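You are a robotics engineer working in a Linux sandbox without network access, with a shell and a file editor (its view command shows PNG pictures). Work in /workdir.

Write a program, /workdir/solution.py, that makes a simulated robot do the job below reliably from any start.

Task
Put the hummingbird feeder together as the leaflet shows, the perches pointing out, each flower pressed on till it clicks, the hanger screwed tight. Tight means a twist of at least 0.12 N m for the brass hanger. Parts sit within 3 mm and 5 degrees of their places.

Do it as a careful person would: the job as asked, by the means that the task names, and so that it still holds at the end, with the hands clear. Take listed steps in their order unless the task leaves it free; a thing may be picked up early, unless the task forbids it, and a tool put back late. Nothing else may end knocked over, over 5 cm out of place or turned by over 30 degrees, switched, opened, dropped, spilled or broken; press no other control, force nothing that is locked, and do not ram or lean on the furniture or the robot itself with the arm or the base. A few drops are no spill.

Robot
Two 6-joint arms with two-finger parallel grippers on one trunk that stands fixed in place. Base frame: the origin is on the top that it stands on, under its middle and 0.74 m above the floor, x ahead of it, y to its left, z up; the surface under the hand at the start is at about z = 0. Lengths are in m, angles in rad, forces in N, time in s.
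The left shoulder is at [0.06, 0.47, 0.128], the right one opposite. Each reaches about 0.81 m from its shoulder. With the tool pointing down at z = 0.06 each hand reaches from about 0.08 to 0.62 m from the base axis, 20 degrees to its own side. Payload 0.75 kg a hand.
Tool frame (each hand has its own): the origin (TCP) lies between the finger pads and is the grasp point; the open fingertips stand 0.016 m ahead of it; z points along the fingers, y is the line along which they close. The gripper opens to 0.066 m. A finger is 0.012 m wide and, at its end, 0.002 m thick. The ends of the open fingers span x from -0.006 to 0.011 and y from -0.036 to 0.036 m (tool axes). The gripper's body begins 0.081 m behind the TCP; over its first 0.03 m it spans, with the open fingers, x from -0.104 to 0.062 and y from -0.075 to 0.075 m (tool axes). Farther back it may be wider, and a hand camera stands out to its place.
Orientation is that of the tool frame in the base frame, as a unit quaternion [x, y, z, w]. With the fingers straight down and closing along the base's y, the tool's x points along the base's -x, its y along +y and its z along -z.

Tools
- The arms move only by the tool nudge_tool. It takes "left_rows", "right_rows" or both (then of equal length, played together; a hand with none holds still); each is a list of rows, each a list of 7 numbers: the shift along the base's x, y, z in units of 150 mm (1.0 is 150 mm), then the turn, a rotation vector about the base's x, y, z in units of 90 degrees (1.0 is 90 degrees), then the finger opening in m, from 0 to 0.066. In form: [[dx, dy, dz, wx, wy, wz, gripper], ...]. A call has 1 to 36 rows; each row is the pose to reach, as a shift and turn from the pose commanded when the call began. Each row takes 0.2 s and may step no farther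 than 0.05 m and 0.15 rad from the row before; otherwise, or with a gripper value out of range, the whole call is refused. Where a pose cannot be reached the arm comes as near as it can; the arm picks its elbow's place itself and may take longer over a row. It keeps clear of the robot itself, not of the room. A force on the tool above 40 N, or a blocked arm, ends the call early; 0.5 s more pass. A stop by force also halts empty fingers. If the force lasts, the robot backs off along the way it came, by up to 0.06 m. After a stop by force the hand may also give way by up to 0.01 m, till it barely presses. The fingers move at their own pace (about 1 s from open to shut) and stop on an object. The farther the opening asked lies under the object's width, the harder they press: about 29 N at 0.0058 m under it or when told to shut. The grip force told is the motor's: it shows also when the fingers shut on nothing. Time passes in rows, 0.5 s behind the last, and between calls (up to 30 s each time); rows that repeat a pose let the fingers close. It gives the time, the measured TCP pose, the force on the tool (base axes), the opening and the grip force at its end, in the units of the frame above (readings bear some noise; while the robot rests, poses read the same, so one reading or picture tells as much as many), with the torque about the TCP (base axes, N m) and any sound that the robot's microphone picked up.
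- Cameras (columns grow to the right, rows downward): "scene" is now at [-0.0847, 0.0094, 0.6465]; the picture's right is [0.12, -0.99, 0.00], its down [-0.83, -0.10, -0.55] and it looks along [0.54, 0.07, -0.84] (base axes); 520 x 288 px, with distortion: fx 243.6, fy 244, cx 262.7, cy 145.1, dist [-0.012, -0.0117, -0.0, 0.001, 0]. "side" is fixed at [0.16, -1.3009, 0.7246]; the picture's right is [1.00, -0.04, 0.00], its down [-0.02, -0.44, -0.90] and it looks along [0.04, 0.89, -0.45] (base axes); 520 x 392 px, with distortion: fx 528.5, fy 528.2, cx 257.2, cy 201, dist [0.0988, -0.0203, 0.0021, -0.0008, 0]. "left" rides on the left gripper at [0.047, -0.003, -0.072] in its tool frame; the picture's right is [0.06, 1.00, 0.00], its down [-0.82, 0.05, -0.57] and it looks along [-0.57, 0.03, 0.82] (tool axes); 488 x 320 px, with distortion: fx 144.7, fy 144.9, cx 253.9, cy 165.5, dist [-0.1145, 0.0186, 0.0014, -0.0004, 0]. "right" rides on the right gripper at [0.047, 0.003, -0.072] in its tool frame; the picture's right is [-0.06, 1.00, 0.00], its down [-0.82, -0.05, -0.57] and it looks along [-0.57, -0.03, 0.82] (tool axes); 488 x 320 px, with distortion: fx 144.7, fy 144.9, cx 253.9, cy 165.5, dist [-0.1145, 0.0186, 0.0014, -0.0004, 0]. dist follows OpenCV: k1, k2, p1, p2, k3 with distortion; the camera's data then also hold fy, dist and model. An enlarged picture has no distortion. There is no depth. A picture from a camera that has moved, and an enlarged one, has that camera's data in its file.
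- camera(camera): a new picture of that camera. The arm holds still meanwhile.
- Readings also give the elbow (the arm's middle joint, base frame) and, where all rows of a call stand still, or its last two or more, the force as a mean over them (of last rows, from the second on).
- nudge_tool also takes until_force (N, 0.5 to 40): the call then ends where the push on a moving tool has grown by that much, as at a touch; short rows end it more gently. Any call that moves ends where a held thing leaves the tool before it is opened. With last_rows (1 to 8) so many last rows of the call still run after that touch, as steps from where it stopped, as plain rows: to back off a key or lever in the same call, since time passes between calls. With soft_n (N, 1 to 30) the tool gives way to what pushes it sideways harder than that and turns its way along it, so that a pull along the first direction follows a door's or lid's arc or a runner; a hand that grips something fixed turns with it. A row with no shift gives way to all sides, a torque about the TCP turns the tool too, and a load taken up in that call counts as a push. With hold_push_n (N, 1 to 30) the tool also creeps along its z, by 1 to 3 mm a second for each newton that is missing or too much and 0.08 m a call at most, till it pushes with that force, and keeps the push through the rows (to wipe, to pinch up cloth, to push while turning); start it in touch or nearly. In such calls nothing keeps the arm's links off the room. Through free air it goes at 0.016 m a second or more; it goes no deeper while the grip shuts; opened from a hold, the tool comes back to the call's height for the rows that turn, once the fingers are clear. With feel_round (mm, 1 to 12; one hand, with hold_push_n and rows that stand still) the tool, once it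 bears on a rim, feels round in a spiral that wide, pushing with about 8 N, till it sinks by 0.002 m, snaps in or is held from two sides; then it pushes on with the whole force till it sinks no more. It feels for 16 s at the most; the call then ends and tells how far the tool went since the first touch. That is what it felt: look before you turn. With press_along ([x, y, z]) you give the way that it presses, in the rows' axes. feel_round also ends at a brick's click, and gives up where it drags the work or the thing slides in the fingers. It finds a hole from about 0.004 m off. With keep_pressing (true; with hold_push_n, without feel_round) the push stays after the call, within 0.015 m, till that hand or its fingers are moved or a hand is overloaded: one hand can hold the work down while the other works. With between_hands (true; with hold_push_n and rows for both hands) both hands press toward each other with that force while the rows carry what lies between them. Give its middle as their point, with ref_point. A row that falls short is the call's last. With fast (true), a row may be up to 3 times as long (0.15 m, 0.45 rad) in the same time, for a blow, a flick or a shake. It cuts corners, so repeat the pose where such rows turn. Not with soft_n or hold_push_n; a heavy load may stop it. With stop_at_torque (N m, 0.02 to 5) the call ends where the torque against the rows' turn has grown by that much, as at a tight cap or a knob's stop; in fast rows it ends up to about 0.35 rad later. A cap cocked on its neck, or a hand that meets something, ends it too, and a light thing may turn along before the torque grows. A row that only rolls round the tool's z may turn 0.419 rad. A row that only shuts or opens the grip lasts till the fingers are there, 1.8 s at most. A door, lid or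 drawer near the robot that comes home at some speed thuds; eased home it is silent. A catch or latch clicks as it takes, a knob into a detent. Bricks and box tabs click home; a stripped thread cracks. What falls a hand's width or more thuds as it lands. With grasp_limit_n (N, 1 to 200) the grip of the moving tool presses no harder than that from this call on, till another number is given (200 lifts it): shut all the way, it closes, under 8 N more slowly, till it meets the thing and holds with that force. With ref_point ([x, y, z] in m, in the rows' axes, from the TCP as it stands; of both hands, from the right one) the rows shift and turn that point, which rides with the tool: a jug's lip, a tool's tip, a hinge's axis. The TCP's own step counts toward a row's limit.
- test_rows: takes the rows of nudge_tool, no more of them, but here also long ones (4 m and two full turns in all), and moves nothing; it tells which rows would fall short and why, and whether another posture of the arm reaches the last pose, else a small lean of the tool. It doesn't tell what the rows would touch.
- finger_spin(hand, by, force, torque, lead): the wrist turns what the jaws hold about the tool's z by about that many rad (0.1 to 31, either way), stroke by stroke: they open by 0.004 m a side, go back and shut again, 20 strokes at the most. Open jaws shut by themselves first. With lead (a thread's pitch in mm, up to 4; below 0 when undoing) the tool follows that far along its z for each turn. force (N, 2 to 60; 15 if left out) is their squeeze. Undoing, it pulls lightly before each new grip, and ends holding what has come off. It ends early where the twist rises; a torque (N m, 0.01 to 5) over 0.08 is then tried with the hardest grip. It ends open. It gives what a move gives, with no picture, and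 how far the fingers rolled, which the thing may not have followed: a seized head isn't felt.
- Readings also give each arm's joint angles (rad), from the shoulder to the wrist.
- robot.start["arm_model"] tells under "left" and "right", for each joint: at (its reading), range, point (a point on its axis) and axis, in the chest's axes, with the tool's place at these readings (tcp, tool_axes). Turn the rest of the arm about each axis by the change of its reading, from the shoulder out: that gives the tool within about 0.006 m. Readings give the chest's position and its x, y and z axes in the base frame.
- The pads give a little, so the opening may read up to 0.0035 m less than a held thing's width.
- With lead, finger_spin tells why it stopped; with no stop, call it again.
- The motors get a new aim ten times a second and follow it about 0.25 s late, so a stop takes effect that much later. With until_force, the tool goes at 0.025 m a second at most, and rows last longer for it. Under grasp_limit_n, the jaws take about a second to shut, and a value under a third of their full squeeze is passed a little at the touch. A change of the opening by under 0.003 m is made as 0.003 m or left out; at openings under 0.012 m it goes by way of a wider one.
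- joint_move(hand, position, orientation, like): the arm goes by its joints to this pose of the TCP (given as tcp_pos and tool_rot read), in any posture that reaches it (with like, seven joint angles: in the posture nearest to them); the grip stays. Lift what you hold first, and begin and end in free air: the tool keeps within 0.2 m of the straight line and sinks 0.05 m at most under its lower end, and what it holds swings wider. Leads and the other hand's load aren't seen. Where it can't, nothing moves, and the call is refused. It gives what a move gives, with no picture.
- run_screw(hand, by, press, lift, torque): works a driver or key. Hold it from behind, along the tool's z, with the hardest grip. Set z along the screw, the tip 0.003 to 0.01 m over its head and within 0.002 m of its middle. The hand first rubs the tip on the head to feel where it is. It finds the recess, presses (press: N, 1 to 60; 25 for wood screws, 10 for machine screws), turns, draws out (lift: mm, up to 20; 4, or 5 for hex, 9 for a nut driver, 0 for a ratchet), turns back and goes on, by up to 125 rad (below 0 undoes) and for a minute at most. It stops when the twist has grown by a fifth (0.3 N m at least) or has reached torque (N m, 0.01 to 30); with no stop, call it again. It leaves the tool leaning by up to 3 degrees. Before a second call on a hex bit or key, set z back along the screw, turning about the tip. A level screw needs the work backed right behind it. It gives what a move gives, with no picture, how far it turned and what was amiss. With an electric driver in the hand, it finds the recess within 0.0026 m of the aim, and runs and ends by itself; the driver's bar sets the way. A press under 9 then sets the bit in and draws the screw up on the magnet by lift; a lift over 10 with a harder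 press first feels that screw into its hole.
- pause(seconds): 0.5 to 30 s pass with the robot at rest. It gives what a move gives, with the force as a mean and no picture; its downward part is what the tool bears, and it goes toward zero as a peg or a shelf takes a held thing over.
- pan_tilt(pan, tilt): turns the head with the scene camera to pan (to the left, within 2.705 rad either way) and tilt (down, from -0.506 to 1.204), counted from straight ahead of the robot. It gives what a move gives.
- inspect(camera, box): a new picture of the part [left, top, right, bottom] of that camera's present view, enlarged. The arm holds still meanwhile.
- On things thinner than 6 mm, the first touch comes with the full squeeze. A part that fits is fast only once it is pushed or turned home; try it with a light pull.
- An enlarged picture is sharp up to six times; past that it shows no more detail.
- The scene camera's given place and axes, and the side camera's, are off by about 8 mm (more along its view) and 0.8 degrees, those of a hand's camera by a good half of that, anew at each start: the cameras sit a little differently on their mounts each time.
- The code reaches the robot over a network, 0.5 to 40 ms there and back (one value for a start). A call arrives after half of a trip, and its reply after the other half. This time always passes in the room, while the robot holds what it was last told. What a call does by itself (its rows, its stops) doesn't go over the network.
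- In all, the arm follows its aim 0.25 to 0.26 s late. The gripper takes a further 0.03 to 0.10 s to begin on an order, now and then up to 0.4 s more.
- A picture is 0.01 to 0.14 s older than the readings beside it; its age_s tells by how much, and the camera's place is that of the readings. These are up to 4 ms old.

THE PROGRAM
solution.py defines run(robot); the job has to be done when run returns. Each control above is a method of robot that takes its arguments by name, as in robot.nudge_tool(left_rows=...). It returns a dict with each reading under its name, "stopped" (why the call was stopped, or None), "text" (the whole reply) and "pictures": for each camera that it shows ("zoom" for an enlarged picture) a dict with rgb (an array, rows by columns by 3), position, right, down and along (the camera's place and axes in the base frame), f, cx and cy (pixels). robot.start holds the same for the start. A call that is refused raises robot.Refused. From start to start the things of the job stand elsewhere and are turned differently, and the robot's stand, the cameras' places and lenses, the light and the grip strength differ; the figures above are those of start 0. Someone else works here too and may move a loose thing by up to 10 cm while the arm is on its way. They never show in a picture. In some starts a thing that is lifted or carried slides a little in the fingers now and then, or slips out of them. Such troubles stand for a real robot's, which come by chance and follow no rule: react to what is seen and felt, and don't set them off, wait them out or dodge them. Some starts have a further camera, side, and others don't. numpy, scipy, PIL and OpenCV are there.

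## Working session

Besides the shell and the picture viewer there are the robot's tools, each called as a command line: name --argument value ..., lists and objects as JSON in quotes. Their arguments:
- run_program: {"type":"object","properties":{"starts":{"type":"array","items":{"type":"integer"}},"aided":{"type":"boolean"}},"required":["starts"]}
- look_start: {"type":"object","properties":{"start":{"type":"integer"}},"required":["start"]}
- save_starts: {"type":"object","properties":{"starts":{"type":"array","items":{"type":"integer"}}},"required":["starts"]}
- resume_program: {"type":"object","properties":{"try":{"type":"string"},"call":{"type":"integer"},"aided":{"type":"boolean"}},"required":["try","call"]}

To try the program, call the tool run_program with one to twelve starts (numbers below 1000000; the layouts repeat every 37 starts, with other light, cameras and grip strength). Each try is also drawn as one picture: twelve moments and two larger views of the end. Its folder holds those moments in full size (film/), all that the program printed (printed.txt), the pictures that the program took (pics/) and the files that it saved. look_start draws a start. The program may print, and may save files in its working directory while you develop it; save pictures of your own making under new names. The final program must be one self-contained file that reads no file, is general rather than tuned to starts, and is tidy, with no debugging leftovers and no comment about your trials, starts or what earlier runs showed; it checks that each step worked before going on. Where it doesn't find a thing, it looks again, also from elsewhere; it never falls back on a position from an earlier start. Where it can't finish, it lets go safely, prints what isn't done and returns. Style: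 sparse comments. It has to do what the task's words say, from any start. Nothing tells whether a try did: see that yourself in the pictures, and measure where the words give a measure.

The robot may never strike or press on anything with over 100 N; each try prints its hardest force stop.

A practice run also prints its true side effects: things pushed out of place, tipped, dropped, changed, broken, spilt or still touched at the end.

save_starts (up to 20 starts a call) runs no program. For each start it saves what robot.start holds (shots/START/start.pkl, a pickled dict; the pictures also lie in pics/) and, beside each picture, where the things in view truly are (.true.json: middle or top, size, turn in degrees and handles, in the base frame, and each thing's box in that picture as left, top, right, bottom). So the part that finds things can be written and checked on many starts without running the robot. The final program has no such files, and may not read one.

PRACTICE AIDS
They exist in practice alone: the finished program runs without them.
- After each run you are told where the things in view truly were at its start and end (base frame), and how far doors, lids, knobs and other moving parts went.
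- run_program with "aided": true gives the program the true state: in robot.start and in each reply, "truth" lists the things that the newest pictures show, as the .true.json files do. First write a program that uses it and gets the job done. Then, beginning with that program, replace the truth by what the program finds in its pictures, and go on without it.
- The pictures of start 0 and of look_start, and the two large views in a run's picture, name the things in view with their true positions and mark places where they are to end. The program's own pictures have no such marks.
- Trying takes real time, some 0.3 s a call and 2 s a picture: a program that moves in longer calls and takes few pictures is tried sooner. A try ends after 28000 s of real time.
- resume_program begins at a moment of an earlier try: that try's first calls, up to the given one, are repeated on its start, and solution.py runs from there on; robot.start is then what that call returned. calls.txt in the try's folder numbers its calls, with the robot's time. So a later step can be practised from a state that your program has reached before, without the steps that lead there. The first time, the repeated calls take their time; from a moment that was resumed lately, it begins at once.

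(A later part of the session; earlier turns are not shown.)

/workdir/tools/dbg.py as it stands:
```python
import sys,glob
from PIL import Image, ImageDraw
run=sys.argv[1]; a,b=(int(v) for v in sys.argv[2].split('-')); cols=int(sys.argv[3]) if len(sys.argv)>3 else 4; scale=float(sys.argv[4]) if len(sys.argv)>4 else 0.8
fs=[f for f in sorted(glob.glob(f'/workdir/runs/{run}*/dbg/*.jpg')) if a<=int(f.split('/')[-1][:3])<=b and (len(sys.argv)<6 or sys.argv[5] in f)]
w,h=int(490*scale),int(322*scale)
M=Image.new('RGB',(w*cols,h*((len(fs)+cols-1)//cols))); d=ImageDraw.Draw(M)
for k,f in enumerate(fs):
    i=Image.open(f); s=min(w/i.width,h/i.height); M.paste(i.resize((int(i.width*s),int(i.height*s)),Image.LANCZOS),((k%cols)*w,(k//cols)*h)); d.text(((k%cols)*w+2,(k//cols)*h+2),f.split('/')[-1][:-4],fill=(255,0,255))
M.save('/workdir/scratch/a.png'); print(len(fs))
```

View /workdir/scratch/a.png

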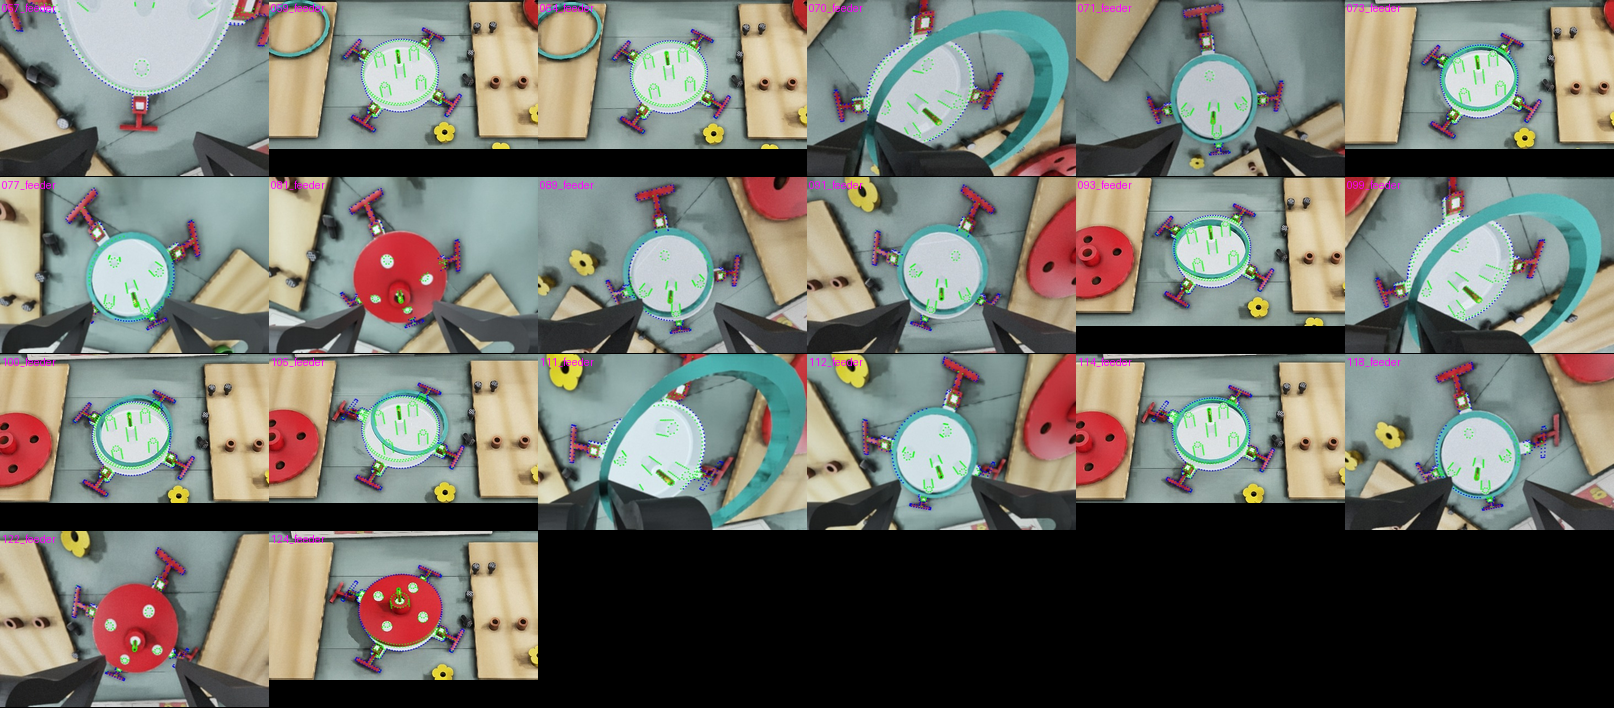

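```bash
cd /workdir && grep -vE "survey|vantage" runs/040_start47/log.txt | cut -c1-250 | sed -n '/CHECKPOINT perch/,$p' | head -120
```

```text
[ 235   273] CHECKPOINT perch call 235 t 273.4
[ 240   273]   feeder #59 score 0.97/0.76 share 1.00 [290.2  16.3 -11.9] tilt 1@64 yaw -38
[ 244   279] identify gasket #61 #62 score 0.90/0.96 share 1.00 [387.2 269.4  11.1] tilt 0@-132 yaw 0 TRUE [391. 264.  15.] [0.01, 0.021] 0
[ 244   279]   grasp left lay width 7.3 pitch 0 tilt 0 side 153 skew [0. 0. 0.] tests 7
[ 246   283]   follow gasket #63 score 0.93/1.00 share 0.72 [-0.4  0.  -0.  -0.3 -0.  -0.2]
[ 253   290]   picked gap 6.2 force 31.3
[ 255   292]   held #64 score 0.97/0.99 share 0.63 hold moved [-0.  -0.2  0.3] [ 0.2 -0.1 -0.6]
[ 256   292]   feeder #65 score 0.94/0.69 share 0.55 [ 0.1  0.4 -0.5  0.2 -0.4 -0.1]
[ 266   303]   lower [ 0.5  0.5 14.7] [ 0.6  0.3 13.2] [ 0.   0.2 11.8] [-1.   0.1 13.7] [-0.3 -1.2 13.8] ![0.  0.3 7. ]F2 ![-0.2 -0.2  4.5]F2
[ 269   306]   seat ![-1.3  2.2  4.9]F-1 ![-1.   3.   0.9]F6 ![-0.8  2.9  0.8]F3
[ 274   310]   feeder #66 score 0.73/0.51 share 0.66 [-2.6 -1.7 -0.2 -0.1  0.5 -1.1]
[ 274   310]   follow gasket #67 score 0.11/0.80 share 0.98 [ 0.4 -0.2 10.1  2.2  7.6  0. ]
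No gasket sits well on the seat.
[ 274   310]   confirm gasket False real 328
[ 275   314]    >> nudge_tool heard: thud
[ 276   314] no guess gasket [227.8  64.2] #68
[ 278   317] identify gasket #69 #70 score 0.70/0.63 share 1.00 [261.4 -31.7  31. ] tilt 29@-88 yaw -92 TRUE [260. -37.  38.] [-0.013, 0.089] 151
[ 278   317]   grasp left lay width 7.3 pitch 24 tilt 5 side 92 skew [0. 0. 0.] tests 7
[ 280   322]   follow gasket #71 score 0.53/0.91 share 0.80 [-1.8 -0.8  1.7  0.3  0.1 -0.9]
Trying again: the fingers did not get the gasket
[ 297   336]   feeder #72 score 0.93/0.72 share 1.00 [287.9  17.  -13.2] tilt 1@43 yaw -39
[ 299   342] no guess gasket [195.4  62.4] #74
[ 301   344] identify gasket #75 #76 NONE
[ 305   349] identify gasket #77 #78 NONE
[ 317   372] identify gasket #79 #80 score 0.68/0.89 share 1.00 [270.9 -29.4  25.4] tilt 29@-99 yaw -93 TRUE [259. -37.  37.] [-0.011, 0.086] 152
[ 317   372]   grasp right lay width 7.3 pitch 0 tilt 29 side 261 skew [0. 0. 0.] tests 7
[ 319   375]   follow gasket #81 score 0.57/0.82 share 0.78 [-0.6 -0.6  1.1  0.  -1.8 -0.2]
[ 325   381]   picked gap 6.0 force 31.2
[ 327   386]   held #82 score 0.61/0.18 share 0.68 hold moved [0.1 0.1 0.6] [-1.4 -3.4 -1.3]
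[ 328   386]   feeder #83 score 0.93/0.68 share 0.61 [14.4  5.9  0.6  0.1  0.6 -2.5]
[ 338   397]   lower [ 0.3 -0.4 14.9] [ 0.1 -0.7 11.7] [ 0.4 -0.5 11.7] [-0.2 -0.2 13.9] [-0.7  0.6 13.8] ![0.3 0.9 9.6]F3 ![0.4 0.9 5.5]F2
[ 341   400]   seat ![-1.5 -3.4  4.9]F-2 ![-1.5 -3.7  3.9]F4 ![-0.7 -2.7  3.3]F2
[ 346   405]   feeder #84 score 0.92/0.66 share 0.71 [-1.2  0.3 -1.1  0.2 -0.4 -0. ]
[ 346   405]   follow gasket #85 score 0.85/1.00 share 0.84 [-0.4  3.1  1.2 -0.3 -2.5 -4.6]
No gasket sits well on the seat.
[ 346   405]   confirm gasket False real 427
[ 351   415] identify gasket #86 #87 score 0.66/0.90 share 1.00 [277.5  27.   27.8] tilt 0@-153 yaw 1 TRUE [277.  25.  35.] [0.03, 0.041] 180
[ 351   415]   grasp left lay width 7.3 pitch 0 tilt 0 side 117 skew [0. 0. 0.] tests 7
[ 353   419]   follow gasket #88 score 0.73/0.40 share 0.74 [ 0.4  1.1 -1.8 -2.9 -1.4 -0.4]
Trying again: the fingers did not get the gasket
[ 370   433]   feeder #89 score 0.88/0.72 share 1.00 [287.6  17.3 -12.1] tilt 1@52 yaw -39
[ 372   438] no guess gasket [189.4 -45.6] #91
[ 374   440] identify gasket #92 #93 score 0.68/0.72 share 1.00 [286.4  24.1  28.3] tilt 4@-139 yaw -2 TRUE [274.  26.  35.] [0.03, 0.041] 180
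[ 374   440]   grasp right lay width 7.3 pitch 0 tilt 4 side 221 skew [0. 0. 0.] tests 7
[ 376   444]   follow gasket #94 score 0.72/0.82 share 0.76 [ 1.5  2.9  1.8 -1.6  3.5 -0.9]
Trying again: the fingers did not get the gasket
[ 392   457]   feeder #95 score 0.93/0.71 share 1.00 [288.   17.3 -13.2] tilt 0@43 yaw -39
[ 396   465] identify gasket #97 #98 score 0.73/0.50 share 1.00 [273.9  22.8  21.9] tilt 1@129 yaw -1 TRUE [273.  20.  35.] [0.03, 0.041] 180
[ 396   465]   grasp left lay width 7.3 pitch 0 tilt 1 side 99 skew [0. 0. 0.] tests 7
[ 398   468]   follow gasket #99 score 0.72/0.37 share 0.72 [ 0.   0.5  2.  -1.1 -1.6  0. ]
[ 405   475]   picked gap 6.2 force 31.0
[ 407   478]   held #100 score 0.53/0.38 share 0.58 hold moved [0.1 0.  0.5] [-2.4  9.4  0.8]
Trying again: the gasket sits badly in the fingers
[ 418   493]   set down [257.5 269.6   5. ] tilt 0@81 yaw 19
[ 425   500] identify gasket #101 #102 score 0.72/0.45 share 1.00 [255.  271.6   6.5] tilt 3@113 yaw -2 TRUE [259. 268.  18.] [0.01, 0.026] 178
[ 425   500]   grasp left lay width 7.3 pitch 0 tilt 3 side 128 skew [0. 0. 0.] tests 7
[ 427   503]   follow gasket #103 score 0.69/0.39 share 0.74 [ 1.2 -0.2 -0.2  1.  -2.   1.3]
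[ 432   509]   picked gap 5.7 force 31.4
[ 434   513]   held #104 score 0.51/0.69 share 0.61 hold moved [-0.1 -0.1 -1.5] [1.4 2.1 1.1]
Trying again: the gasket sits badly in the fingers
[ 445   528]   set down [257.5 270.2   4.3] tilt 0@123 yaw -9
[ 452   536] identify gasket #105 #106 score 0.73/0.49 share 1.00 [257.3 269.1   5.9] tilt 3@116 yaw -1 TRUE [262. 266.  18.] [0.009, 0.027] 178
[ 452   536]   grasp left lay width 7.3 pitch 0 tilt 3 side 146 skew [0. 0. 0.] tests 7
[ 454   539]   follow gasket #107 score 0.71/0.29 share 0.74 [ 1.1  0.2  1.   1.  -1.7  0.5]
[ 459   545]   picked gap 5.5 force 30.8
[ 461   550]   held #108 score 0.68/0.74 share 0.61 hold moved [ 0.1  0.  -2.9] [-1.5  2.6 -0.6]
[ 462   550]   feeder #109 score 0.93/0.73 share 0.62 [-14.6  -7.7   1.1  -0.1  -0.3   2.2]
[ 464   552]   held #110 score 0.66/0.96 share 0.60 hold moved [-0.6 -0.6 -4.7] [ 1.8 -0.4 -0.2]
[ 465   552]   feeder #111 score 0.90/0.73 share 0.61 [-0.5 -0.  -0.  -0.1  0.1 -0.1]
[ 474   562]   lower [-0.  -0.5 14. ] [-0.6 -0.2 13.1] [-0.8 -0.1 11.9] [ 0.8  0.8 12.9] [ 1.3 -0.3 13. ] ![ 0.8 -0.8 11.8]F10 ![ 0.8 -0.8 11.8]F15
[ 477   566]   held #112 score 0.67/0.97 share 0.60 hold moved [-0.1 -0.1 -0.4] [-0.4 -0.1 -0.1]
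[ 478   566]   feeder #113 score 0.90/0.71 share 0.62 [0.  0.2 0.1 0.  0.  0.1]
[ 484   574]   lower [-0.  -0.4 13.9] [-0.   0.7 12.2] [ 0.3 -0.  12.3] ![ 0.5 -1.4 12. ]F10 ![ 0.4 -1.3 11.9]F13
[ 487   578]   held #114 score 0.68/1.00 share 0.59 hold moved [-0.1 -0.2 -0.3] [-0.4  0.2  0. ]
[ 488   578]   feeder #115 score 0.90/0.73 share 0.54 [-0.1 -0.1  0.4 -0.3  0.2  0.1]
[ 492   584]   lower [-0.3  0.2 13.6] ![ 0.   0.2 12. ]F13 ![-0.   0.2 11.8]F16
Trying again: the gasket does not go onto its seat
[ 502   600]   set down [257.3 271.1  14.6] tilt 4@-67 yaw -26
[ 509   607] identify gasket #116 #117 score 0.71/0.44 share 1.00 [257.1 271.8   6.7] tilt 3@118 yaw -1 TRUE [262. 268.  18.] [0.009, 0.027] 178
[ 509   607]   grasp left lay width 7.3 pitch 0 tilt 3 side 133 skew [0. 0. 0.] tests 7
[ 511   610]   follow gasket #118 score 0.11/0.17 share 0.68 [ 8.4  6.5  0.8 -6.2 -3.3 -0.1]
Trying again: the gasket is not where it was
[ 520   616]   feeder #119 score 0.97/0.76 share 1.00 [286.9  17.2 -13. ] tilt 1@28 yaw -39
[ 525   623] identify gasket #121 #122 score 0.68/0.58 share 1.00 [263.3 301.1   3.6] tilt 2@165 yaw 1 TRUE [268. 297.  15.] [0.01, 0.021] 180
[ 525   623]   grasp left lay width 7.3 pitch 0 tilt 2 side 45 skew [0. 0. 0.] tests 8
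[ 527   628]   follow gasket #123 score 0.71/0.50 share 0.71 [-0.7  0.3 -0.3 -0.1  1.9  1.1]
[ 534   636]   picked gap 5.7 force 31.6
[ 536   641]   held #124 score 0.53/0.82 share 0.64 hold moved [-0.  -0.2 -0.6] [-1.1  0.7 -0.5]
Trying again: the gasket sits badly in the fingers
[ 547   655]   set down [396.  294.5   4.4] tilt 0@48 yaw 117
[ 554   662] identify gasket #125 #126 score 0.69/0.56 share 1.00 [396.1 294.8   4.9] tilt 2@177 yaw -5 TRUE [401. 289.  15.] [0.01, 0.021] 180
[ 554   662]   grasp left lay width 7.3 pitch 0 tilt 2 side 207 skew [0. 0. 0.] tests 8
[ 556   666]   follow gasket #127 score 0.73/0.37 share 0.74 [ 1.4  0.9  1.6  1.7 -0.4 -0.3]
[ 563   673]   picked gap 6.2 force 31.1
[ 566   681]   held #128 score 0.69/0.91 share 0.62 hold moved [ 0.  -0.1 -2.2] [-2.4  3.1 -0.1]
[ 567   681]   feeder #129 score 0.90/0.74 share 0.57 [-0.  -0.2 -0.1 -0.1 -0.1 -0. ]
[ 575   689]   lower [ 1.   0.7 14.2] [ 0.5  0.7 12.7] [-1.4 -0.7 12.6] [-0.4 -0.2 12. ] [-0.5  0.2 12.5] ![-0.4 -0.7  6.8]F2 ![-0.2 -1.3  6.4]F7
[ 578   694]   seat ![-0.9  2.   6.1]F0 ![-0.8  2.   5.8]F10 ![0.4 0.5 5.7]F9
[ 583   698]   feeder #130 score 0.96/0.58 share 0.56 [ 0.3  0.  -2.3  0.7 -0.4 -0. ]
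[ 583   698]   follow gasket #131 score 0.79/0.99 share 0.96 [-0.5 -0.8  1.8 -1.5  2.   0.6]
[ 583   698]   confirm gasket True real 762
[ 586   706] CHECKPOINT gasket call 586 t 705.9
[ 591   706]   feeder #132 score 0.79/0.68 share 1.00 [287.4  17.2 -13.6] tilt 1@29 yaw -39
[ 595   714] identify cover #134 #135 score 0.98/0.89 share 1.00 [ 384.1 -207.7    9.1] tilt 1@-25 yaw -46
[ 597   717]   feeder #136 score 0.78/0.59 share 0.87 [12.8  6.1  0.2 -0.3  0.6 -2.5]
[ 597   717]   follow gasket #137 score 0.76/1.00 share 0.93 [-0.  -0.3  1.2  0.8 -0.2  0.1]
[ 597   717]   grasp right lay width 32 pitch 12 tilt 12 side 215 skew [0. 0. 0.] tests 8
[ 599   721]   follow cover #138 score 0.99/0.88 share 0.87 [-0.7 -0.1  0.4  0.1 -0.  -0.1]
[ 606   729]   picked gap 31.099999999999998 force 31.0
[ 608   731]   held #139 score 0.97/0.86 share 0.73 hold moved [-0.2 -0.2  0.3] [ 0.3 -0.6  0.3]
[ 616   739]   lower [ 1.1 -0.4 63.2] [-0.1 -0.2 62.6] [-0.1 -0.6 62.6] [ 0.5 -0.1 63.9] [ 0.4 -0.5 64.2] ![-0.4 -0.2 58.2]F2 ![-0.9 -0.2 54. ]F2
[ 622   745]   lower [-0.4  0.9 29.4] [-0.3 -0.3 27. ] [-0.4  0.  26.4] [ 0.2 -0.2 27.3] ![ 0.5  0.3 24.2]F1 ![ 0.6 -0.  20.2]F1
[ 627   751]   seat ![ 0.5 -0.1 14.8]F1 ![ 1.   0.5 10.1]F2 ![1.1 0.4 9.1]F12 ![1.2 0.4 9. ]F12 ![1.3 0.4 9.1]F18
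[ 632   756]   feeder #140 score 0.86/0.66 share 0.66 [-0.4  0.8  0.3 -0.2  0.2  0.1]
[ 632   756]   follow cover #141 score 0.96/0.90 share 1.00 [-0.1  0.6  8.4  0.7  0.1  0.1]
No cover sits well on the seat.
[ 632   756]   confirm cover False real 837
[ 637   766] identify cover #142 #143 score 0.95/0.85 share 1.00 [277.   31.9  34.3] tilt 0@166 yaw -37 TRUE [277.  29.  52.] [0.035, 0.069] 0
[ 637   766]   grasp left standing width 32 pitch 0 tilt 0 side 121 skew [0. 0. 0.] tests 8
[ 639   769]   follow cover #144 score 0.95/0.85 share 0.81 [-0.6  0.1 -0.4  0.1 -0.2 -0.2]
```

```bash
cd /workdir && python3 tools/dbg.py 040_start47 63-71 3 1.0; sed -n '/^ *26[5-9]\|^ *27[0-6]/p' runs/040_start47/calls.txt | cut -c1-330
```

```text
9
265 301.7 s nudge_tool
266 302.6 s nudge_tool
267 303.8 s nudge_tool
268 304.9 s nudge_tool
269 305.8 s nudge_tool
270 306.5 s nudge_tool
271 307.4 s nudge_tool
272 308.8 s nudge_tool
273 310.3 s nudge_tool
274 310.3 s inspect
275 314.1 s nudge_tool
276 314.1 s inspect
```

View /workdir/scratch/a.png

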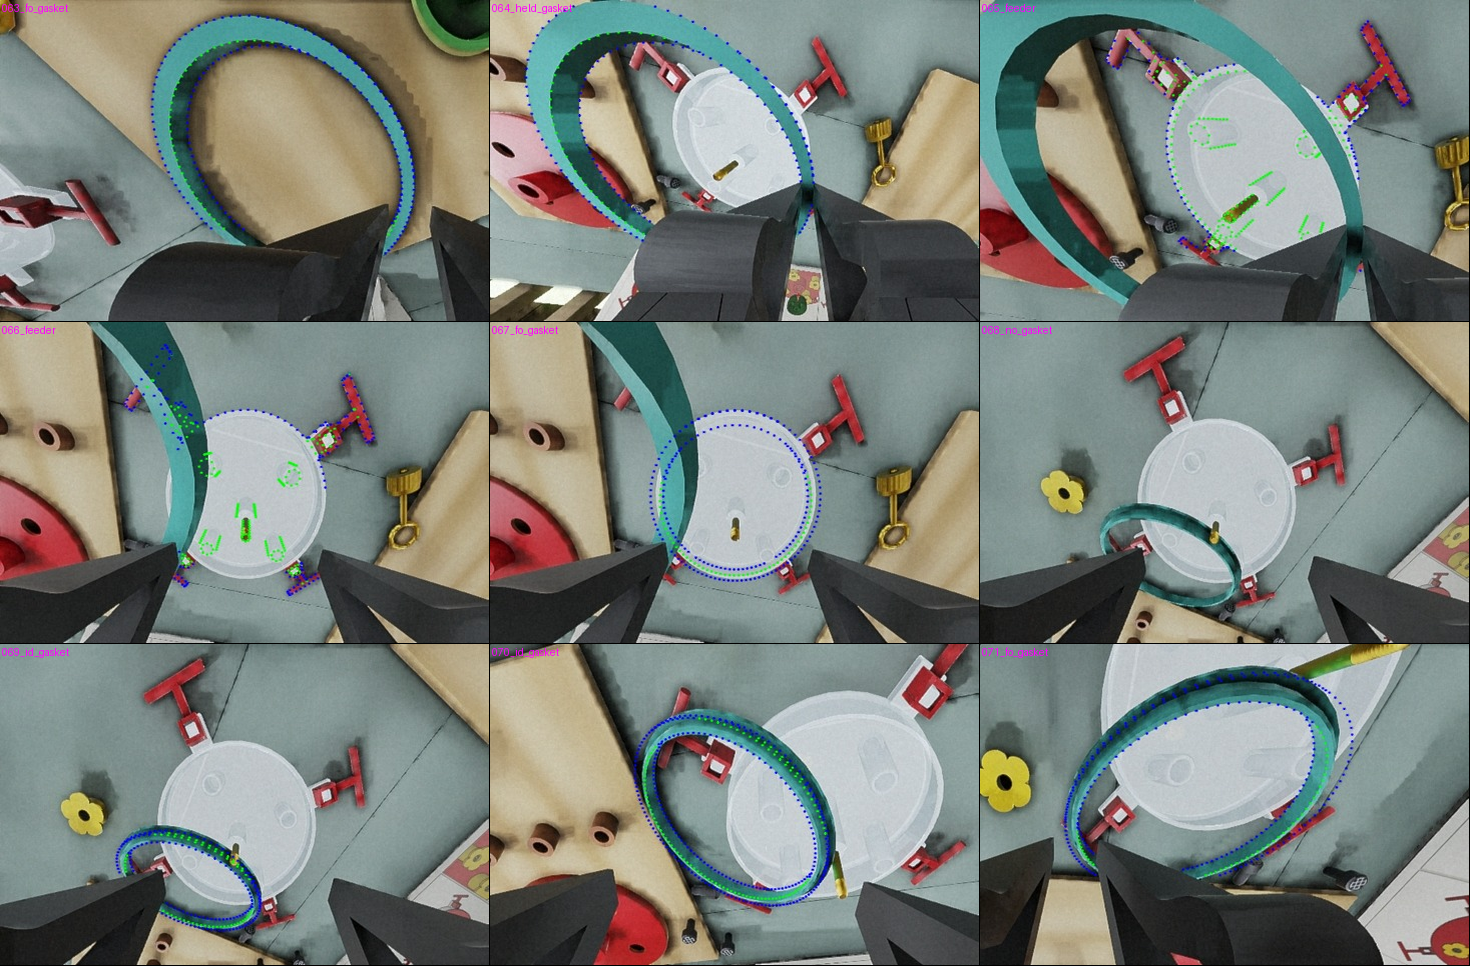

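```bash
cd /workdir && for s in 46 50; do echo == $s; grep -vE "survey|vantage" runs/040_start$s/log.txt | cut -c1-250 | grep -B9 -A7 -E "No perch|does not go|limit at" | head -90; grep -E "TRUTH" runs/040_start$s/log.txt | grep perch; done
```

```text
== 46
[ 921  1147]   picked gap 14.200000000000001 force 29.2
[ 923  1150]   held #202 score 0.98/0.95 share 0.61 hold moved [-0.5 -0.   1.7] [ 0.1 -0.3 -0.5]
[ 924  1150]   feeder #203 score 0.90/0.69 share 0.43 [-0.7 -0.4  0.1  0.7 -0.5 -0.8]
[ 933  1165]    >> nudge_tool the left tool went since the first touch: [-0.0009, 0.0018, -0.0062]
[ 933  1165]    >> nudge_tool stopped in row 4 (left hand): it sank and bears again, or is held from two sides; the commanded pose is now the measured one
[ 934  1166]   lower [-0.5 -0.2 19.1] [-0.1  0.8 16.2] [ 0.5 -0.2 17.4] [-0.3  0.5 16.6] [ 0.8  0.4 17. ] ![ 0.2 -0.1 14.3]F7 ![ 1.  -0.4 13.7]F9 FELT[0.1 1.2 7.5] gap 14.1
[ 938  1171]   seat ![0.4 0.1 7.3]F8 ![0.4 0.1 7. ]F14 ![0.5 0.1 6.8]F14 ![0.4 0.3 6.7]F20
[ 943  1176]   feeder #204 score 0.91/0.63 share 0.47 [ 1.6  0.1 -1.4 -0.3  0.1  0.1]
[ 943  1176]   follow perch #205 score 0.86/0.60 share 0.92 [ 5.3 -0.9  1.5 -2.5 -5.4  0.1]
No perch sits well on the seat.
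[ 943  1176]   confirm perch False real 1872
[ 946  1184]    slow guesses 8.6
[ 948  1195] identify perch #206 #207 score 0.94/0.71 share 1.00 [236.5  32.1  15. ] tilt 10@140 yaw -40 TRUE [253.  24.  25.] [0.013, 0.038] 11
[ 948  1195]   grasp right lay width 5.8 pitch 0 tilt 10 side 140 skew [0. 0. 0.] tests 17
[ 950  1202]   follow perch #208 score 0.70/0.81 share 0.81 [ 1.1  0.8  0.2 -0.1 -0.3  0.1]
[ 959  1211]   picked gap 5.0 force 29.1
[ 961  1213]   held #209 score 0.97/0.92 share 0.42 hold moved [ 0.2  0.  -0.4] [-1.  -0.4  0.1]
[ 978  1241] TRUTH feeder perch r 95.4 at -0.2 z 19 [0.007, 0.031] yaw 0.0 tilt 8
[ 978  1241] TRUTH feeder perch r 96.8 at -0.3 z 16 [0.006, 0.025] yaw 0.0 tilt 5
[ 978  1241] TRUTH feeder perch r 96.0 at -0.7 z 16 [0.006, 0.025] yaw 0.0 tilt 5
[ 978  1241] TRUTH feeder perch r 96.2 at 0.2 z 16 [0.006, 0.025] yaw 0.0 tilt 5
== 50
[ 229   274]   grasp left lay width 14.7 pitch 0 tilt 1 side -89 skew [0. 0. 0.] tests 18
[ 231   279]   follow perch #54 score 0.93/0.93 share 0.85 [-0.4  1.3  0.3 -0.2  0.5 -0.2]
[ 235   284]   picked gap 14.200000000000001 force 26.6
[ 237   289]   held #55 score 0.89/0.84 share 0.63 hold moved [-1.4 -0.1  0.2] [ 0.2 -4.7 -1.3]
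[ 238   289]   feeder #56 score 0.97/0.76 share 0.23 [-0.4  1.4 -1.1 -0.5 -0.2 -0.8]
[ 247   312]    >> nudge_tool the left tool went since the first touch: [0.0084, 0.0056, -0.0008]
[ 248   313]   lower [ 0.  -1.2 24.7] [-0.1 -1.3 24.4] [-0.4 -1.5 24. ] [-0.3 -2.  24.1] [ 0.1 -2.4 24.1] ![ 0.4 -3.3 23.1]F20 ![ 0.5 -3.5 22.7]F21 FELT[ 8.7  2.2 21.9] gap 14.0
[ 251   316]   held #57 score 0.88/0.91 share 0.66 hold moved [-0.9  0.1 -3.2] [  1.2 -42.9  -0.8]
[ 252   316]   feeder #58 score 0.94/0.77 share 0.31 [ 0.3 -0.3  0.1 -0.  -0.1  0.4]
Trying again: the perch does not go onto its seat
[ 256   322]    >> nudge_tool stopped in row 21 (left hand): the force on the tool passed its limit at 40 N (the readings are from after the stop); the commanded pose is now the measured one
[ 257   323]    SHORT stopped in row 21 (l wanted [150.4  46.9 180.6 -40.5 162.9 -38.6] q [151.1  40.2 177.4 -42.  172.3 -42.9] slack 8
[ 267   331]   feeder #59 score 0.91/0.77 share 1.00 [315.8 106.   -9.8] tilt 0@142 yaw -31
[ 269   336]   feeder #61 score 0.88/0.80 share 0.37 [-1.2 -0.   1.4  0.2  1.2  0.2]
[ 269   336]   follow perch #62 score 0.02/0.53 share 0.89 [ 0.5  1.3  0.1 -0.2  0.1 -1.4]
No perch sits well on the seat.
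[ 269   336]   confirm perch False real 373
[ 273   343] identify perch #63 #64 NONE
[ 279   347]   feeder #65 score 0.93/0.77 share 1.00 [315.9 105.9  -9.9] tilt 0@149 yaw -31
[ 283   356] identify perch #67 #68 score 0.98/0.90 share 1.00 [168.4 223.3   4.6] tilt 23@-83 yaw 30 TRUE [178. 225.  13.] [-0.006, 0.032] 23
[ 283   356]   grasp left lay width 14.7 pitch 0 tilt 23 side 213 skew [0. 0. 0.] tests 21
[ 285   362]   follow perch #69 score 0.98/0.95 share 0.86 [-0.4  0.9  0.4 -0.1  0.9 -0.5]
[ 289   367]   picked gap 14.200000000000001 force 26.1
--
[ 628   796]   feeder #144 score 0.96/0.73 share 0.32 [-0.1 -0.4  0.1  0.1  0.6 -0.3]
[ 628   796]   follow flower #145 score 1.00/1.00 share 1.00 [-0.5  0.3  2.5  2.2  1.4  0.1]
[ 628   796]   confirm flower True real 998
[ 633   806] identify flower #146 #147 score 1.00/0.65 share 1.00 [ 113.6 -222.5    1.9] tilt 0@-56 yaw 63 TRUE [ 114. -220.   11.] [0.0, 0.022] 0
[ 633   806]   grasp right lay width 35.4 pitch 36 tilt 36 side 261 skew [0. 0. 0.] tests 26
[ 635   811]   follow flower #148 score 0.89/0.65 share 1.00 [ 0.6 -0.1  0.3 -0.4  0.7 -0.2]
[ 641   818]   picked gap 31.5 force 26.2
[ 644   824]   held #149 score 0.71/0.69 share 0.85 hold moved [-1.8 -0.   0.9] [-3.6  8.2 -2. ]
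[ 645   824]   feeder #150 score 0.89/0.80 share 0.66 [ 1.1  0.5 -0.4 -0.2 -0.3  0.1]
Trying again: the flower does not go onto its seat
[ 655   844]   set down [ 370.6 -301.9    2.1] tilt 5@-142 yaw -78
[ 662   854] identify flower #151 #152 score 0.97/0.75 share 1.00 [ 371.1 -305.2    1.2] tilt 0@101 yaw -3 TRUE [ 371. -304.   11.] [0.0, 0.022] 0
[ 662   854]   grasp right lay width 35.4 pitch 36 tilt 36 side 231 skew [0. 0. 0.] tests 26
[ 664   858]   follow flower #153 score 0.95/0.45 share 1.00 [-0.1 -0.3  0.1  0.5  0.1  0. ]
[ 671   865]   picked gap 31.7 force 26.1
[ 673   870]   held #154 score 0.67/0.60 share 0.87 hold moved [-1.6  0.1  0.3] [-0.  -0.1  0.1]
[ 674   870]   feeder #155 score 0.90/0.74 share 0.34 [-0.6 -2.  -0.6 -0.4 -0.2  0.2]
[ 990  1268] TRUTH feeder perch r 96.0 at -0.3 z 16 [0.006, 0.025] yaw -1.0 tilt 4
[ 990  1268] TRUTH feeder perch r 96.0 at -0.3 z 16 [0.007, 0.025] yaw -2.0 tilt 3
[ 990  1268] TRUTH feeder perch r 96.7 at 0.1 z 16 [0.006, 0.025] yaw -1.0 tilt 4
[ 990  1268] TRUTH feeder perch r 96.0 at -0.3 z 16 [0.007, 0.025] yaw -2.0 tilt 3
```

```bash
cd /workdir && sed -n '/CHECKPOINT ant moat/,$p' runs/040_start46/log.txt | cut -c1-220 | grep -v TRUTH | head -90; python3 tools/dbg.py 040_start50 52-64 4 0.8
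```

```text
[ 634   760] CHECKPOINT ant moat call 634 t 760.3
[ 639   760]   feeder #153 score 0.94/0.87 share 1.00 [287.3 104.9  -9.4] tilt 1@-23 yaw -33
[ 639   760] survey #154
[ 639   760] site [287.3 104.9  -9.4] tilt 1@-23 yaw -33 -> [180.  90.   0.] tilt 0@0 yaw -33
[ 641   766]   feeder #155 score 0.87/0.89 share 0.97 [-0.3 -0.7  0.1  0.1  0.3 -0.1]
[ 641   766]   grasp left <lambda> width 5 pitch 0 tilt 1 side 120 skew [0. 0. 0.] tests 15
[ 643   770]   feeder #156 score 0.85/0.89 share 0.78 [-0.2  0.3 -0.   0.2  0.   0. ]
Trying again: the fingers did not get the basin
[ 648   776]   GAP 20.0 24.9
[ 655   781]   feeder #157 score 0.94/0.74 share 1.00 [287.6 104.9  -9.9] tilt 1@-14 yaw -33
[ 655   781] survey #158
[ 655   781] site [287.6 104.9  -9.9] tilt 1@-14 yaw -33 -> [180.  90.   0.] tilt 0@0 yaw -33
[ 657   787]   feeder #159 score 0.75/0.54 share 0.86 [ 0.2 -0.  -0.4 -0.2 -0.4  0.1]
[ 657   787]   grasp left <lambda> width 5 pitch 0 tilt 0 side 150 skew [0. 0. 0.] tests 15
[ 659   791]   feeder #160 score 0.86/0.72 share 0.78 [-0.5  0.3  0.3  0.   0.2  0.1]
[ 663   796]   picked gap 5.0 force 28.3
[ 670   804]   set down [179.5  90.    2.1] tilt 0@-50 yaw -34
[ 676   808]   feeder #161 score 0.84/0.74 share 1.00 [176.7  94.6  -9.4] tilt 1@-15 yaw -34
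[ 676   808] survey #162
[ 680   819] identify hanger #163 #164 score 0.95/0.50 share 1.00 [311.  468.7  25.5] tilt 100@-121 yaw -31
[ 682   821]   grasp left standing width 24 pitch 48 tilt 52 side 239 skew [0. 0. 0.] tests 16
[ 684   824]   follow hanger #165 score 0.93/0.80 share 1.00 [-1.  -0.3 -1.1 -0.8 -0.6 -1.9]
[ 689   830]   picked gap 24.2 force 28.5
[ 690   830]   held #166 score 0.90/0.62 share 1.00 hold moved [ 1.5 -0.  -0.1] [ 1.6  0.4 -2.5]
[ 698   843]   set down [373.7 408.   10. ] tilt 1@56 yaw -8
[ 702   851] identify hanger #167 #168 score 0.90/0.59 share 1.00 [373.4 407.   10.6] tilt 1@-4 yaw -9
[ 702   851]   grasp left lay width 24 pitch 0 tilt 1 side 176 skew [0. 0. 0.] tests 16
[ 704   854]   follow hanger #169 score 0.86/0.74 share 1.00 [ 1.3  0.3 -0.4 -0.1 -3.2  3. ]
[ 708   859]   picked gap 24.0 force 29.1
[ 708   859]   vantage [25.  -0.8 31. ] tilt 0 side 178 at [180.8  89.8 111.1]
[ 710   862]   held #170 score 0.87/0.86 share 0.95 hold moved [ 1.  -0.  -0.5] [-0.   3.1  2.7]
[ 711   862]   feeder #171 score 0.85/0.69 share 0.77 [ 1.5  0.5 -3.2 -0.2 -0.  -0.1]
[ 716   869]   lower [0.4 0.5 9.2] [0.2 0.1 8.1] ![-0.1 -0.4  1.9]F2 ![0.2 0.1 0.9]F8
[ 717   870]   seat ![0.2 0.1 0.8]F12
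[ 722   875]   feeder #172 score 0.82/0.82 share 1.00 [ 0.6 -0.1 -0.2 -0.1  0.  -0. ]
[ 722   875]   follow hanger #173 score 0.89/0.96 share 1.00 [ 0.6 -0.2 -0.3 -0.  -1.2  0.4]
[ 722   875]   follow hanger #174 score 0.82/0.65 share 1.00 [  0.5  -0.2  -0.2   1.4  -1.2 -15.3]
[ 722   875]   follow hanger #175 score 0.60/0.68 share 1.00 [  0.7  -0.1  -0.2   1.6  -2.9 -12.6]
[ 722   875]   follow hanger #176 score 0.57/0.59 share 1.00 [-0.1 -0.6 -0.2 -0.6 -0.4 -8.3]
[ 722   875]   follow hanger #177 score 0.73/0.80 share 1.00 [-0.8 -0.3 -0.4  0.3  1.3 41.2]
[ 722   875]   follow hanger #178 score 0.87/0.96 share 1.00 [-0.6 -0.1 -0.3 -0.3  1.2 30.3]
[ 725   880]   feeder #179 score 0.81/0.74 share 0.72 [ 0.2  0.3  0.4  0.  -0.4  0.1]
[ 748   905]   stroke -1/16 -4/16 11/18 3/17 9/18 8/17 6/19 5/17 6/18 8/18 10/17 11/18 11/20 -12/13 -11/6 tips [ -0.3  -1.2 108. ]
[ 753   918]   feeder #180 score 0.75/0.68 share 0.66 [-0.5 -0.3 -0.5  0.1  0.2  0. ]
[ 781   947]   stroke -3/17 -3/18 9/15 8/17 6/16 3/16 5/18 4/18 5/18 7/17 8/20 6/17 1/19 7/18 2/17 8/19 4/20 11/16 -10/12 -11/6 tips [  0.6  -0.4 107.8]
[ 786   960]   feeder #181 score 0.77/0.69 share 0.67 [-0.2  0.2 -0.3  0.1  0.3 -0.7]
[ 812   989]   stroke 0/17 1/17 7/15 6/17 10/17 5/16 8/17 7/16 9/17 6/18 7/16 7/19 4/19 9/17 11/19 7/18 8/17 6/18 -9/11 -14/8 tips [ -0.6  -1.2 105.8]
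[ 816  1001]   feeder #182 score 0.74/0.70 share 0.66 [ 0.2 -1.7  0.1  0.   0.2 -1. ]
[ 842  1029]   stroke -9/16 -6/16 7/16 5/17 8/17 9/18 6/17 5/16 9/17 8/18 9/18 10/20 5/19 8/18 7/16 7/18 7/18 8/19 -13/15 -9/4 tips [ -1.    1.3 105.6]
[ 846  1037]   feeder #183 score 0.86/0.76 share 0.66 [ 1.8 -0.3  0.8  0.1  0.5 -0.7]
[ 864  1056]    >> nudge_tool stopped in row 3 (left hand): the torque grew by the amount asked; the commanded pose is now the measured one
[ 865  1057]    SHORT stopped in row 3 (le wanted [ 126.5   22.3  170.4    2.4  125.  -285. ] q [ 126.2   19.9  168.7    2.8  125.  -259.6] slack 151
[ 869  1061]   stroke 0/15 -3/17 9/15 7/17 5/19 11/20 8/16 5/16 5/19 12/18 24/19 inf/6 -13/6 -18/2 tips [ -2.7   0.2 102.3]
[ 873  1069]   feeder #184 score 0.86/0.76 share 0.66 [-0.5 -0.4  0.1 -0.2  0.2 -2.7]
[ 884  1080]   stroke -8/16 4/16 3/13 39/16 -4/11 -7/7 tips [ -1.6  -0.3 105.4]
[ 885  1081]   confirm hanger True real 1712
[ 887  1086] CHECKPOINT hanger call 887 t 1086.1
[ 889  1090]   feeder #185 score 0.86/0.71 share 0.46 [-0.8  1.1  1.3  0.8 -1.   0.2]
[ 889  1090]   follow perch #186 score 0.99/0.75 share 0.90 [-1.3 -0.5 -0.1 -0.4  4.3 -0.5]
[ 891  1094]   feeder #187 score 0.62/0.54 share 0.35 [-0.7 -0.5 -1.1 -0.8  0.3 -1. ]
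[ 891  1094]   follow perch #188 score 0.92/0.73 share 0.84 [-0.1 -0.5  0.4 -0.5  3.   0.6]
[ 893  1098]   feeder #189 score 0.87/0.68 share 0.44 [ 2.2  0.2  0.4  0.4 -0.8  0.5]
[ 893  1098]   follow perch #190 score 0.96/0.83 share 0.90 [-0.3  0.5  0.2  0.7  3.1 -2.1]
[ 896  1101]   feeder #191 score 0.89/0.61 share 0.35 [-1.  -0.2 -1.1 -0.5  0.5 -0. ]
[ 896  1101]   follow perch #192 score 0.77/0.63 share 0.95 [ 4.   2.1  1.4 -6.  -3.8  0.8]
[ 898  1104]   feeder #193 score 0.92/0.56 share 0.29 [-0.7 -0.   0.3 -0.2  0.4  0.5]
[ 898  1104]   follow perch #194 score 0.77/0.56 share 0.97 [ 3.   1.8  0.8  8.7 -8.3  3.2]
A perch is off its seat.
[ 904  1109]   feeder #195 score 0.90/0.76 share 1.00 [177.1  92.4  -9.7] tilt 0@-27 yaw -39
[ 904  1109] survey #196
[ 908  1118] identify perch #197 #198 NONE
[ 910  1121]    slow guesses 10.6
[ 912  1135] identify perch #199 #200 score 0.93/0.95 share 1.00 [246.   33.6  15.2] tilt 14@96 yaw -37 TRUE [255.  26.  25.] [0.01, 0.04] 14
[ 912  1135]   grasp left lay width 14.7 pitch 12 tilt 10 side 141 skew [0. 0. 0.] tests 17
[ 914  1140]   follow perch #201 score 0.86/0.83 share 0.84 [-0.3  0.6  1.6 -0.4 -0.5  0.3]
[ 921  1147]   picked gap 14.200000000000001 force 29.2
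[ 921  1147]   vantage [68.3 86.2 45. ] tilt 13 side 142 at [249.6  33.6  26.1]
[ 923  1150]   held #202 score 0.98/0.95 share 0.61 hold moved [-0.5 -0.   1.7] [ 0.1 -0.3 -0.5]
[ 924  1150]   feeder #203 score 0.90/0.69 share 0.43 [-0.7 -0.4  0.1  0.7 -0.5 -0.8]
[ 933  1165]    >> nudge_tool the left tool went since the first touch: [-0.0009, 0.0018, -0.0062]
[ 933  1165]    >> nudge_tool stopped in row 4 (left hand): it sank and bears again, or is held from two sides; the commanded pose is now the measured one
[ 934  1166]   lower [-0.5 -0.2 19.1] [-0.1  0.8 16.2] [ 0.5 -0.2 17.4] [-0.3  0.5 16.6] [ 0.8  0.4 17. ] ![ 0.2 -0.1 14.3]F7 ![ 1.  -0.4 13.7]F9 FELT[0.1 1.2 7.5] gap 14.1
[ 938  1171]   seat ![0.4 0.1 7.3]F8 ![0.4 0.1 7. ]F14 ![0.5 0.1 6.8]F14 ![0.4 0.3 6.7]F20
[ 943  1176]   feeder #204 score 0.91/0.63 share 0.47 [ 1.6  0.1 -1.4 -0.3  0.1  0.1]
[ 943  1176]   follow perch #205 score 0.86/0.60 share 0.92 [ 5.3 -0.9  1.5 -2.5 -5.4  0.1]
No perch sits well on the seat.
[ 943  1176]   confirm perch False real 1872
[ 946  1184]    slow guesses 8.6
[ 948  1195] identify perch #206 #207 score 0.94/0.71 share 1.00 [236.5  32.1  15. ] tilt 10@140 yaw -40 TRUE [253.  24.  25.] [0.013, 0.038] 11
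[ 948  1195]   grasp right lay width 5.8 pitch 0 tilt 10 side 140 skew [0. 0. 0.] tests 17
13
```

View /workdir/scratch/a.png

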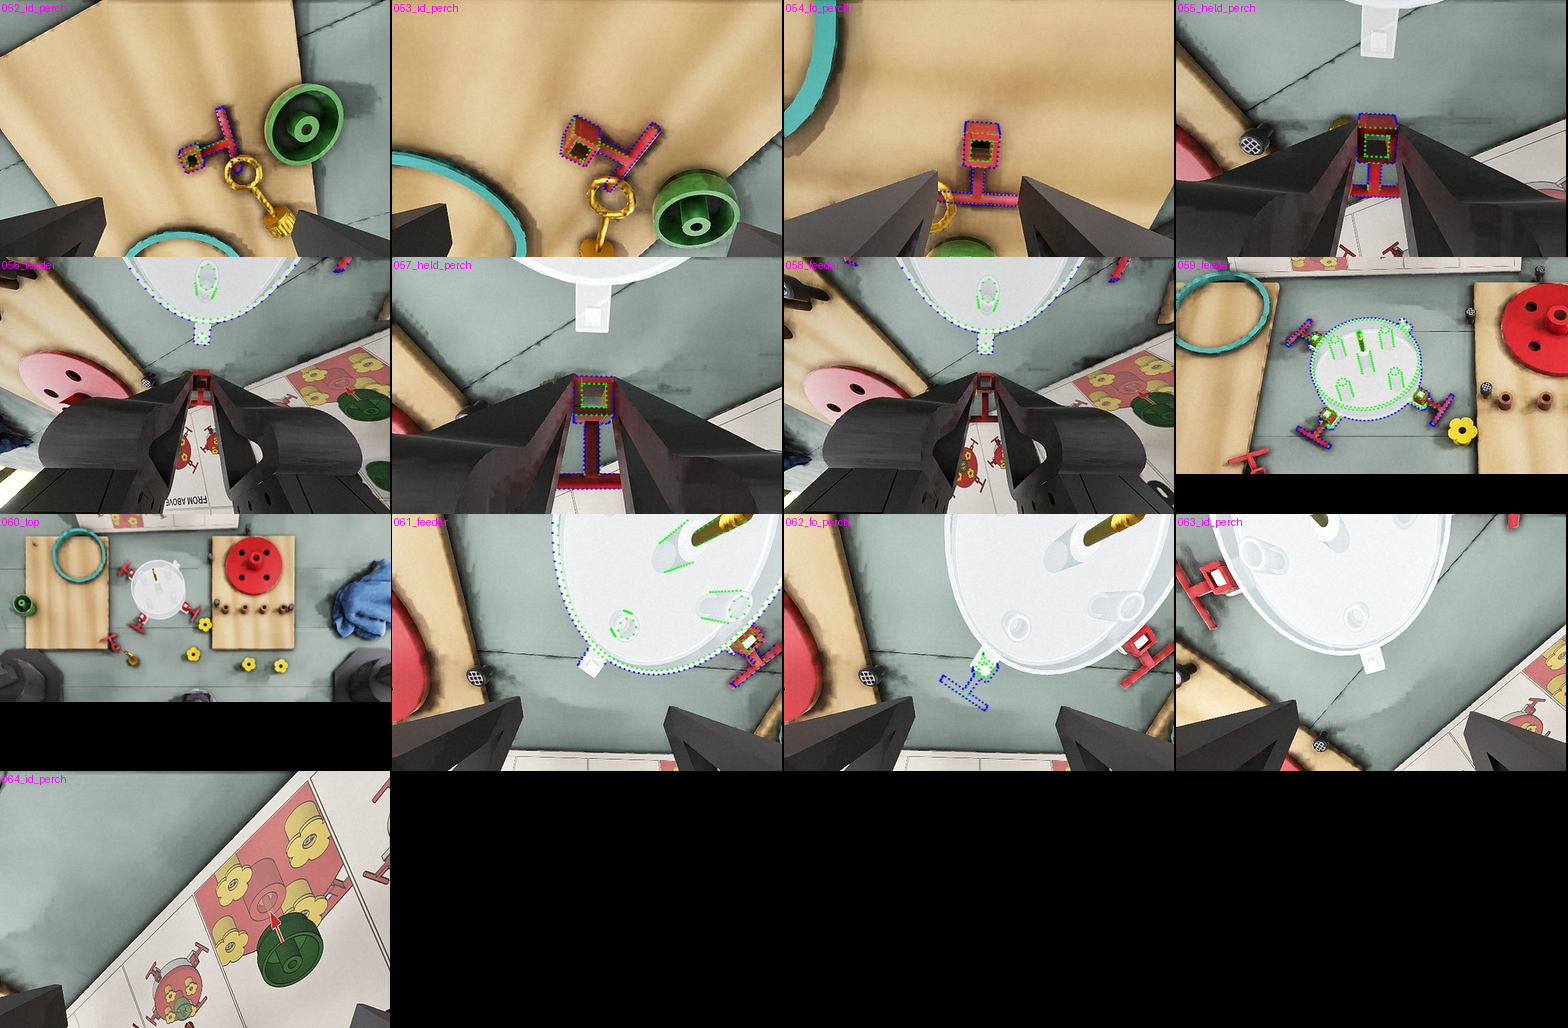

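```bash
cd /workdir && grep -n -E "hanger|CHECKPOINT prep" runs/040_start50/log.txt | head -5 | cut -c1-200; grep -vE "survey|vantage|feeder #" runs/040_start17/log.txt | cut -c1-220 | grep -B4 -A1 -E "did not get" ; python3 tools/dbg.py 040_start50 24-30 4 0.8
```

```text
17:[  92   107] identify hanger #25 #26 score 0.95/0.25 share 1.00 [426.6 458.2  23.1] tilt 91@-96 yaw -6
19:[  96   113]   follow hanger #27 score 0.95/0.64 share 1.00 [ 0.8  0.5  1.4  0.7 -0.3  0.5]
23:[ 116   139] CHECKPOINT prepared call 116 t 138.9
283:[ 783   998] identify hanger #177 #178 score 0.97/0.94 share 1.00 [133.9 170.7   1. ] tilt 0@-166 yaw 58
285:[ 785  1001]   follow hanger #179 score 0.90/0.86 share 1.00 [ 0.   0.5 -0.6  0.2  0.2 -0.3]
[ 488   594]   confirm flower True real 751
[ 494   603] identify flower #115 #116 score 0.89/0.79 share 1.00 [ 144.6 -339.    11.8] tilt 77@-177 yaw -104 TRUE [ 134. -341.   14.] [-0.005, 0.032] 77
[ 497   605]   grasp right lay width 35.4 pitch 48 tilt 48 side 196 skew [0. 0. 0.] tests 16
[ 501   612]   follow flower #117 score 0.93/0.68 share 1.00 [-0.7 -1.7  0.9 -0.6  0.   0. ]
Trying again: the fingers did not get the flower
[ 522   634] identify flower #120 #121 score 0.89/0.85 share 1.00 [ 144.7 -338.9   11.4] tilt 77@-177 yaw -105 TRUE [ 134. -341.   14.] [-0.005, 0.032] 77
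[ 526   636]   grasp right lay width 35.4 pitch 48 tilt 48 side 197 skew [0. 0. 0.] tests 23
[ 530   642]   follow flower #122 score 0.94/0.67 share 1.00 [-1.  -1.6  1.4 -0.2  0.   0.4]
Trying again: the fingers did not get the flower
[ 549   664] identify flower #125 #126 score 0.95/0.75 share 1.00 [ 166.9 -135.    12. ] tilt 77@121 yaw -166 TRUE [ 161. -127.   14.] [-0.011, 0.039] 77
--
[ 634   770] no guess flower [254.9 318.4] #145
[ 642   780] identify flower #146 #147 score 0.91/0.86 share 1.00 [ 144.4 -339.    11.7] tilt 76@-176 yaw 112 TRUE [ 134. -341.   14.] [-0.005, 0.032] 77
[ 646   782]   grasp right lay width 35.4 pitch 48 tilt 48 side 197 skew [0. 0. 0.] tests 41
[ 650   789]   follow flower #148 score 0.94/0.67 share 1.00 [ 1.1 -1.4  0.7 -0.2  0.  -0.6]
Trying again: the fingers did not get the flower
[ 672   813] identify flower #151 #152 score 0.91/0.78 share 1.00 [ 144.5 -338.8   11.5] tilt 77@-177 yaw 111 TRUE [ 134. -341.   14.] [-0.005, 0.032] 77
[ 676   815]   grasp right lay width 35.4 pitch 48 tilt 48 side 197 skew [0. 0. 0.] tests 48
[ 680   821]   follow flower #153 score 0.94/0.63 share 1.00 [ 1.3 -1.2  0.9 -0.1 -0.2 -0. ]
Trying again: the fingers did not get the flower
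[ 704   847] identify flower #156 #157 score 0.89/0.82 share 1.00 [ 145.  -339.1   10.9] tilt 77@-177 yaw 110 TRUE [ 135. -341.   14.] [-0.005, 0.032] 77
7
```

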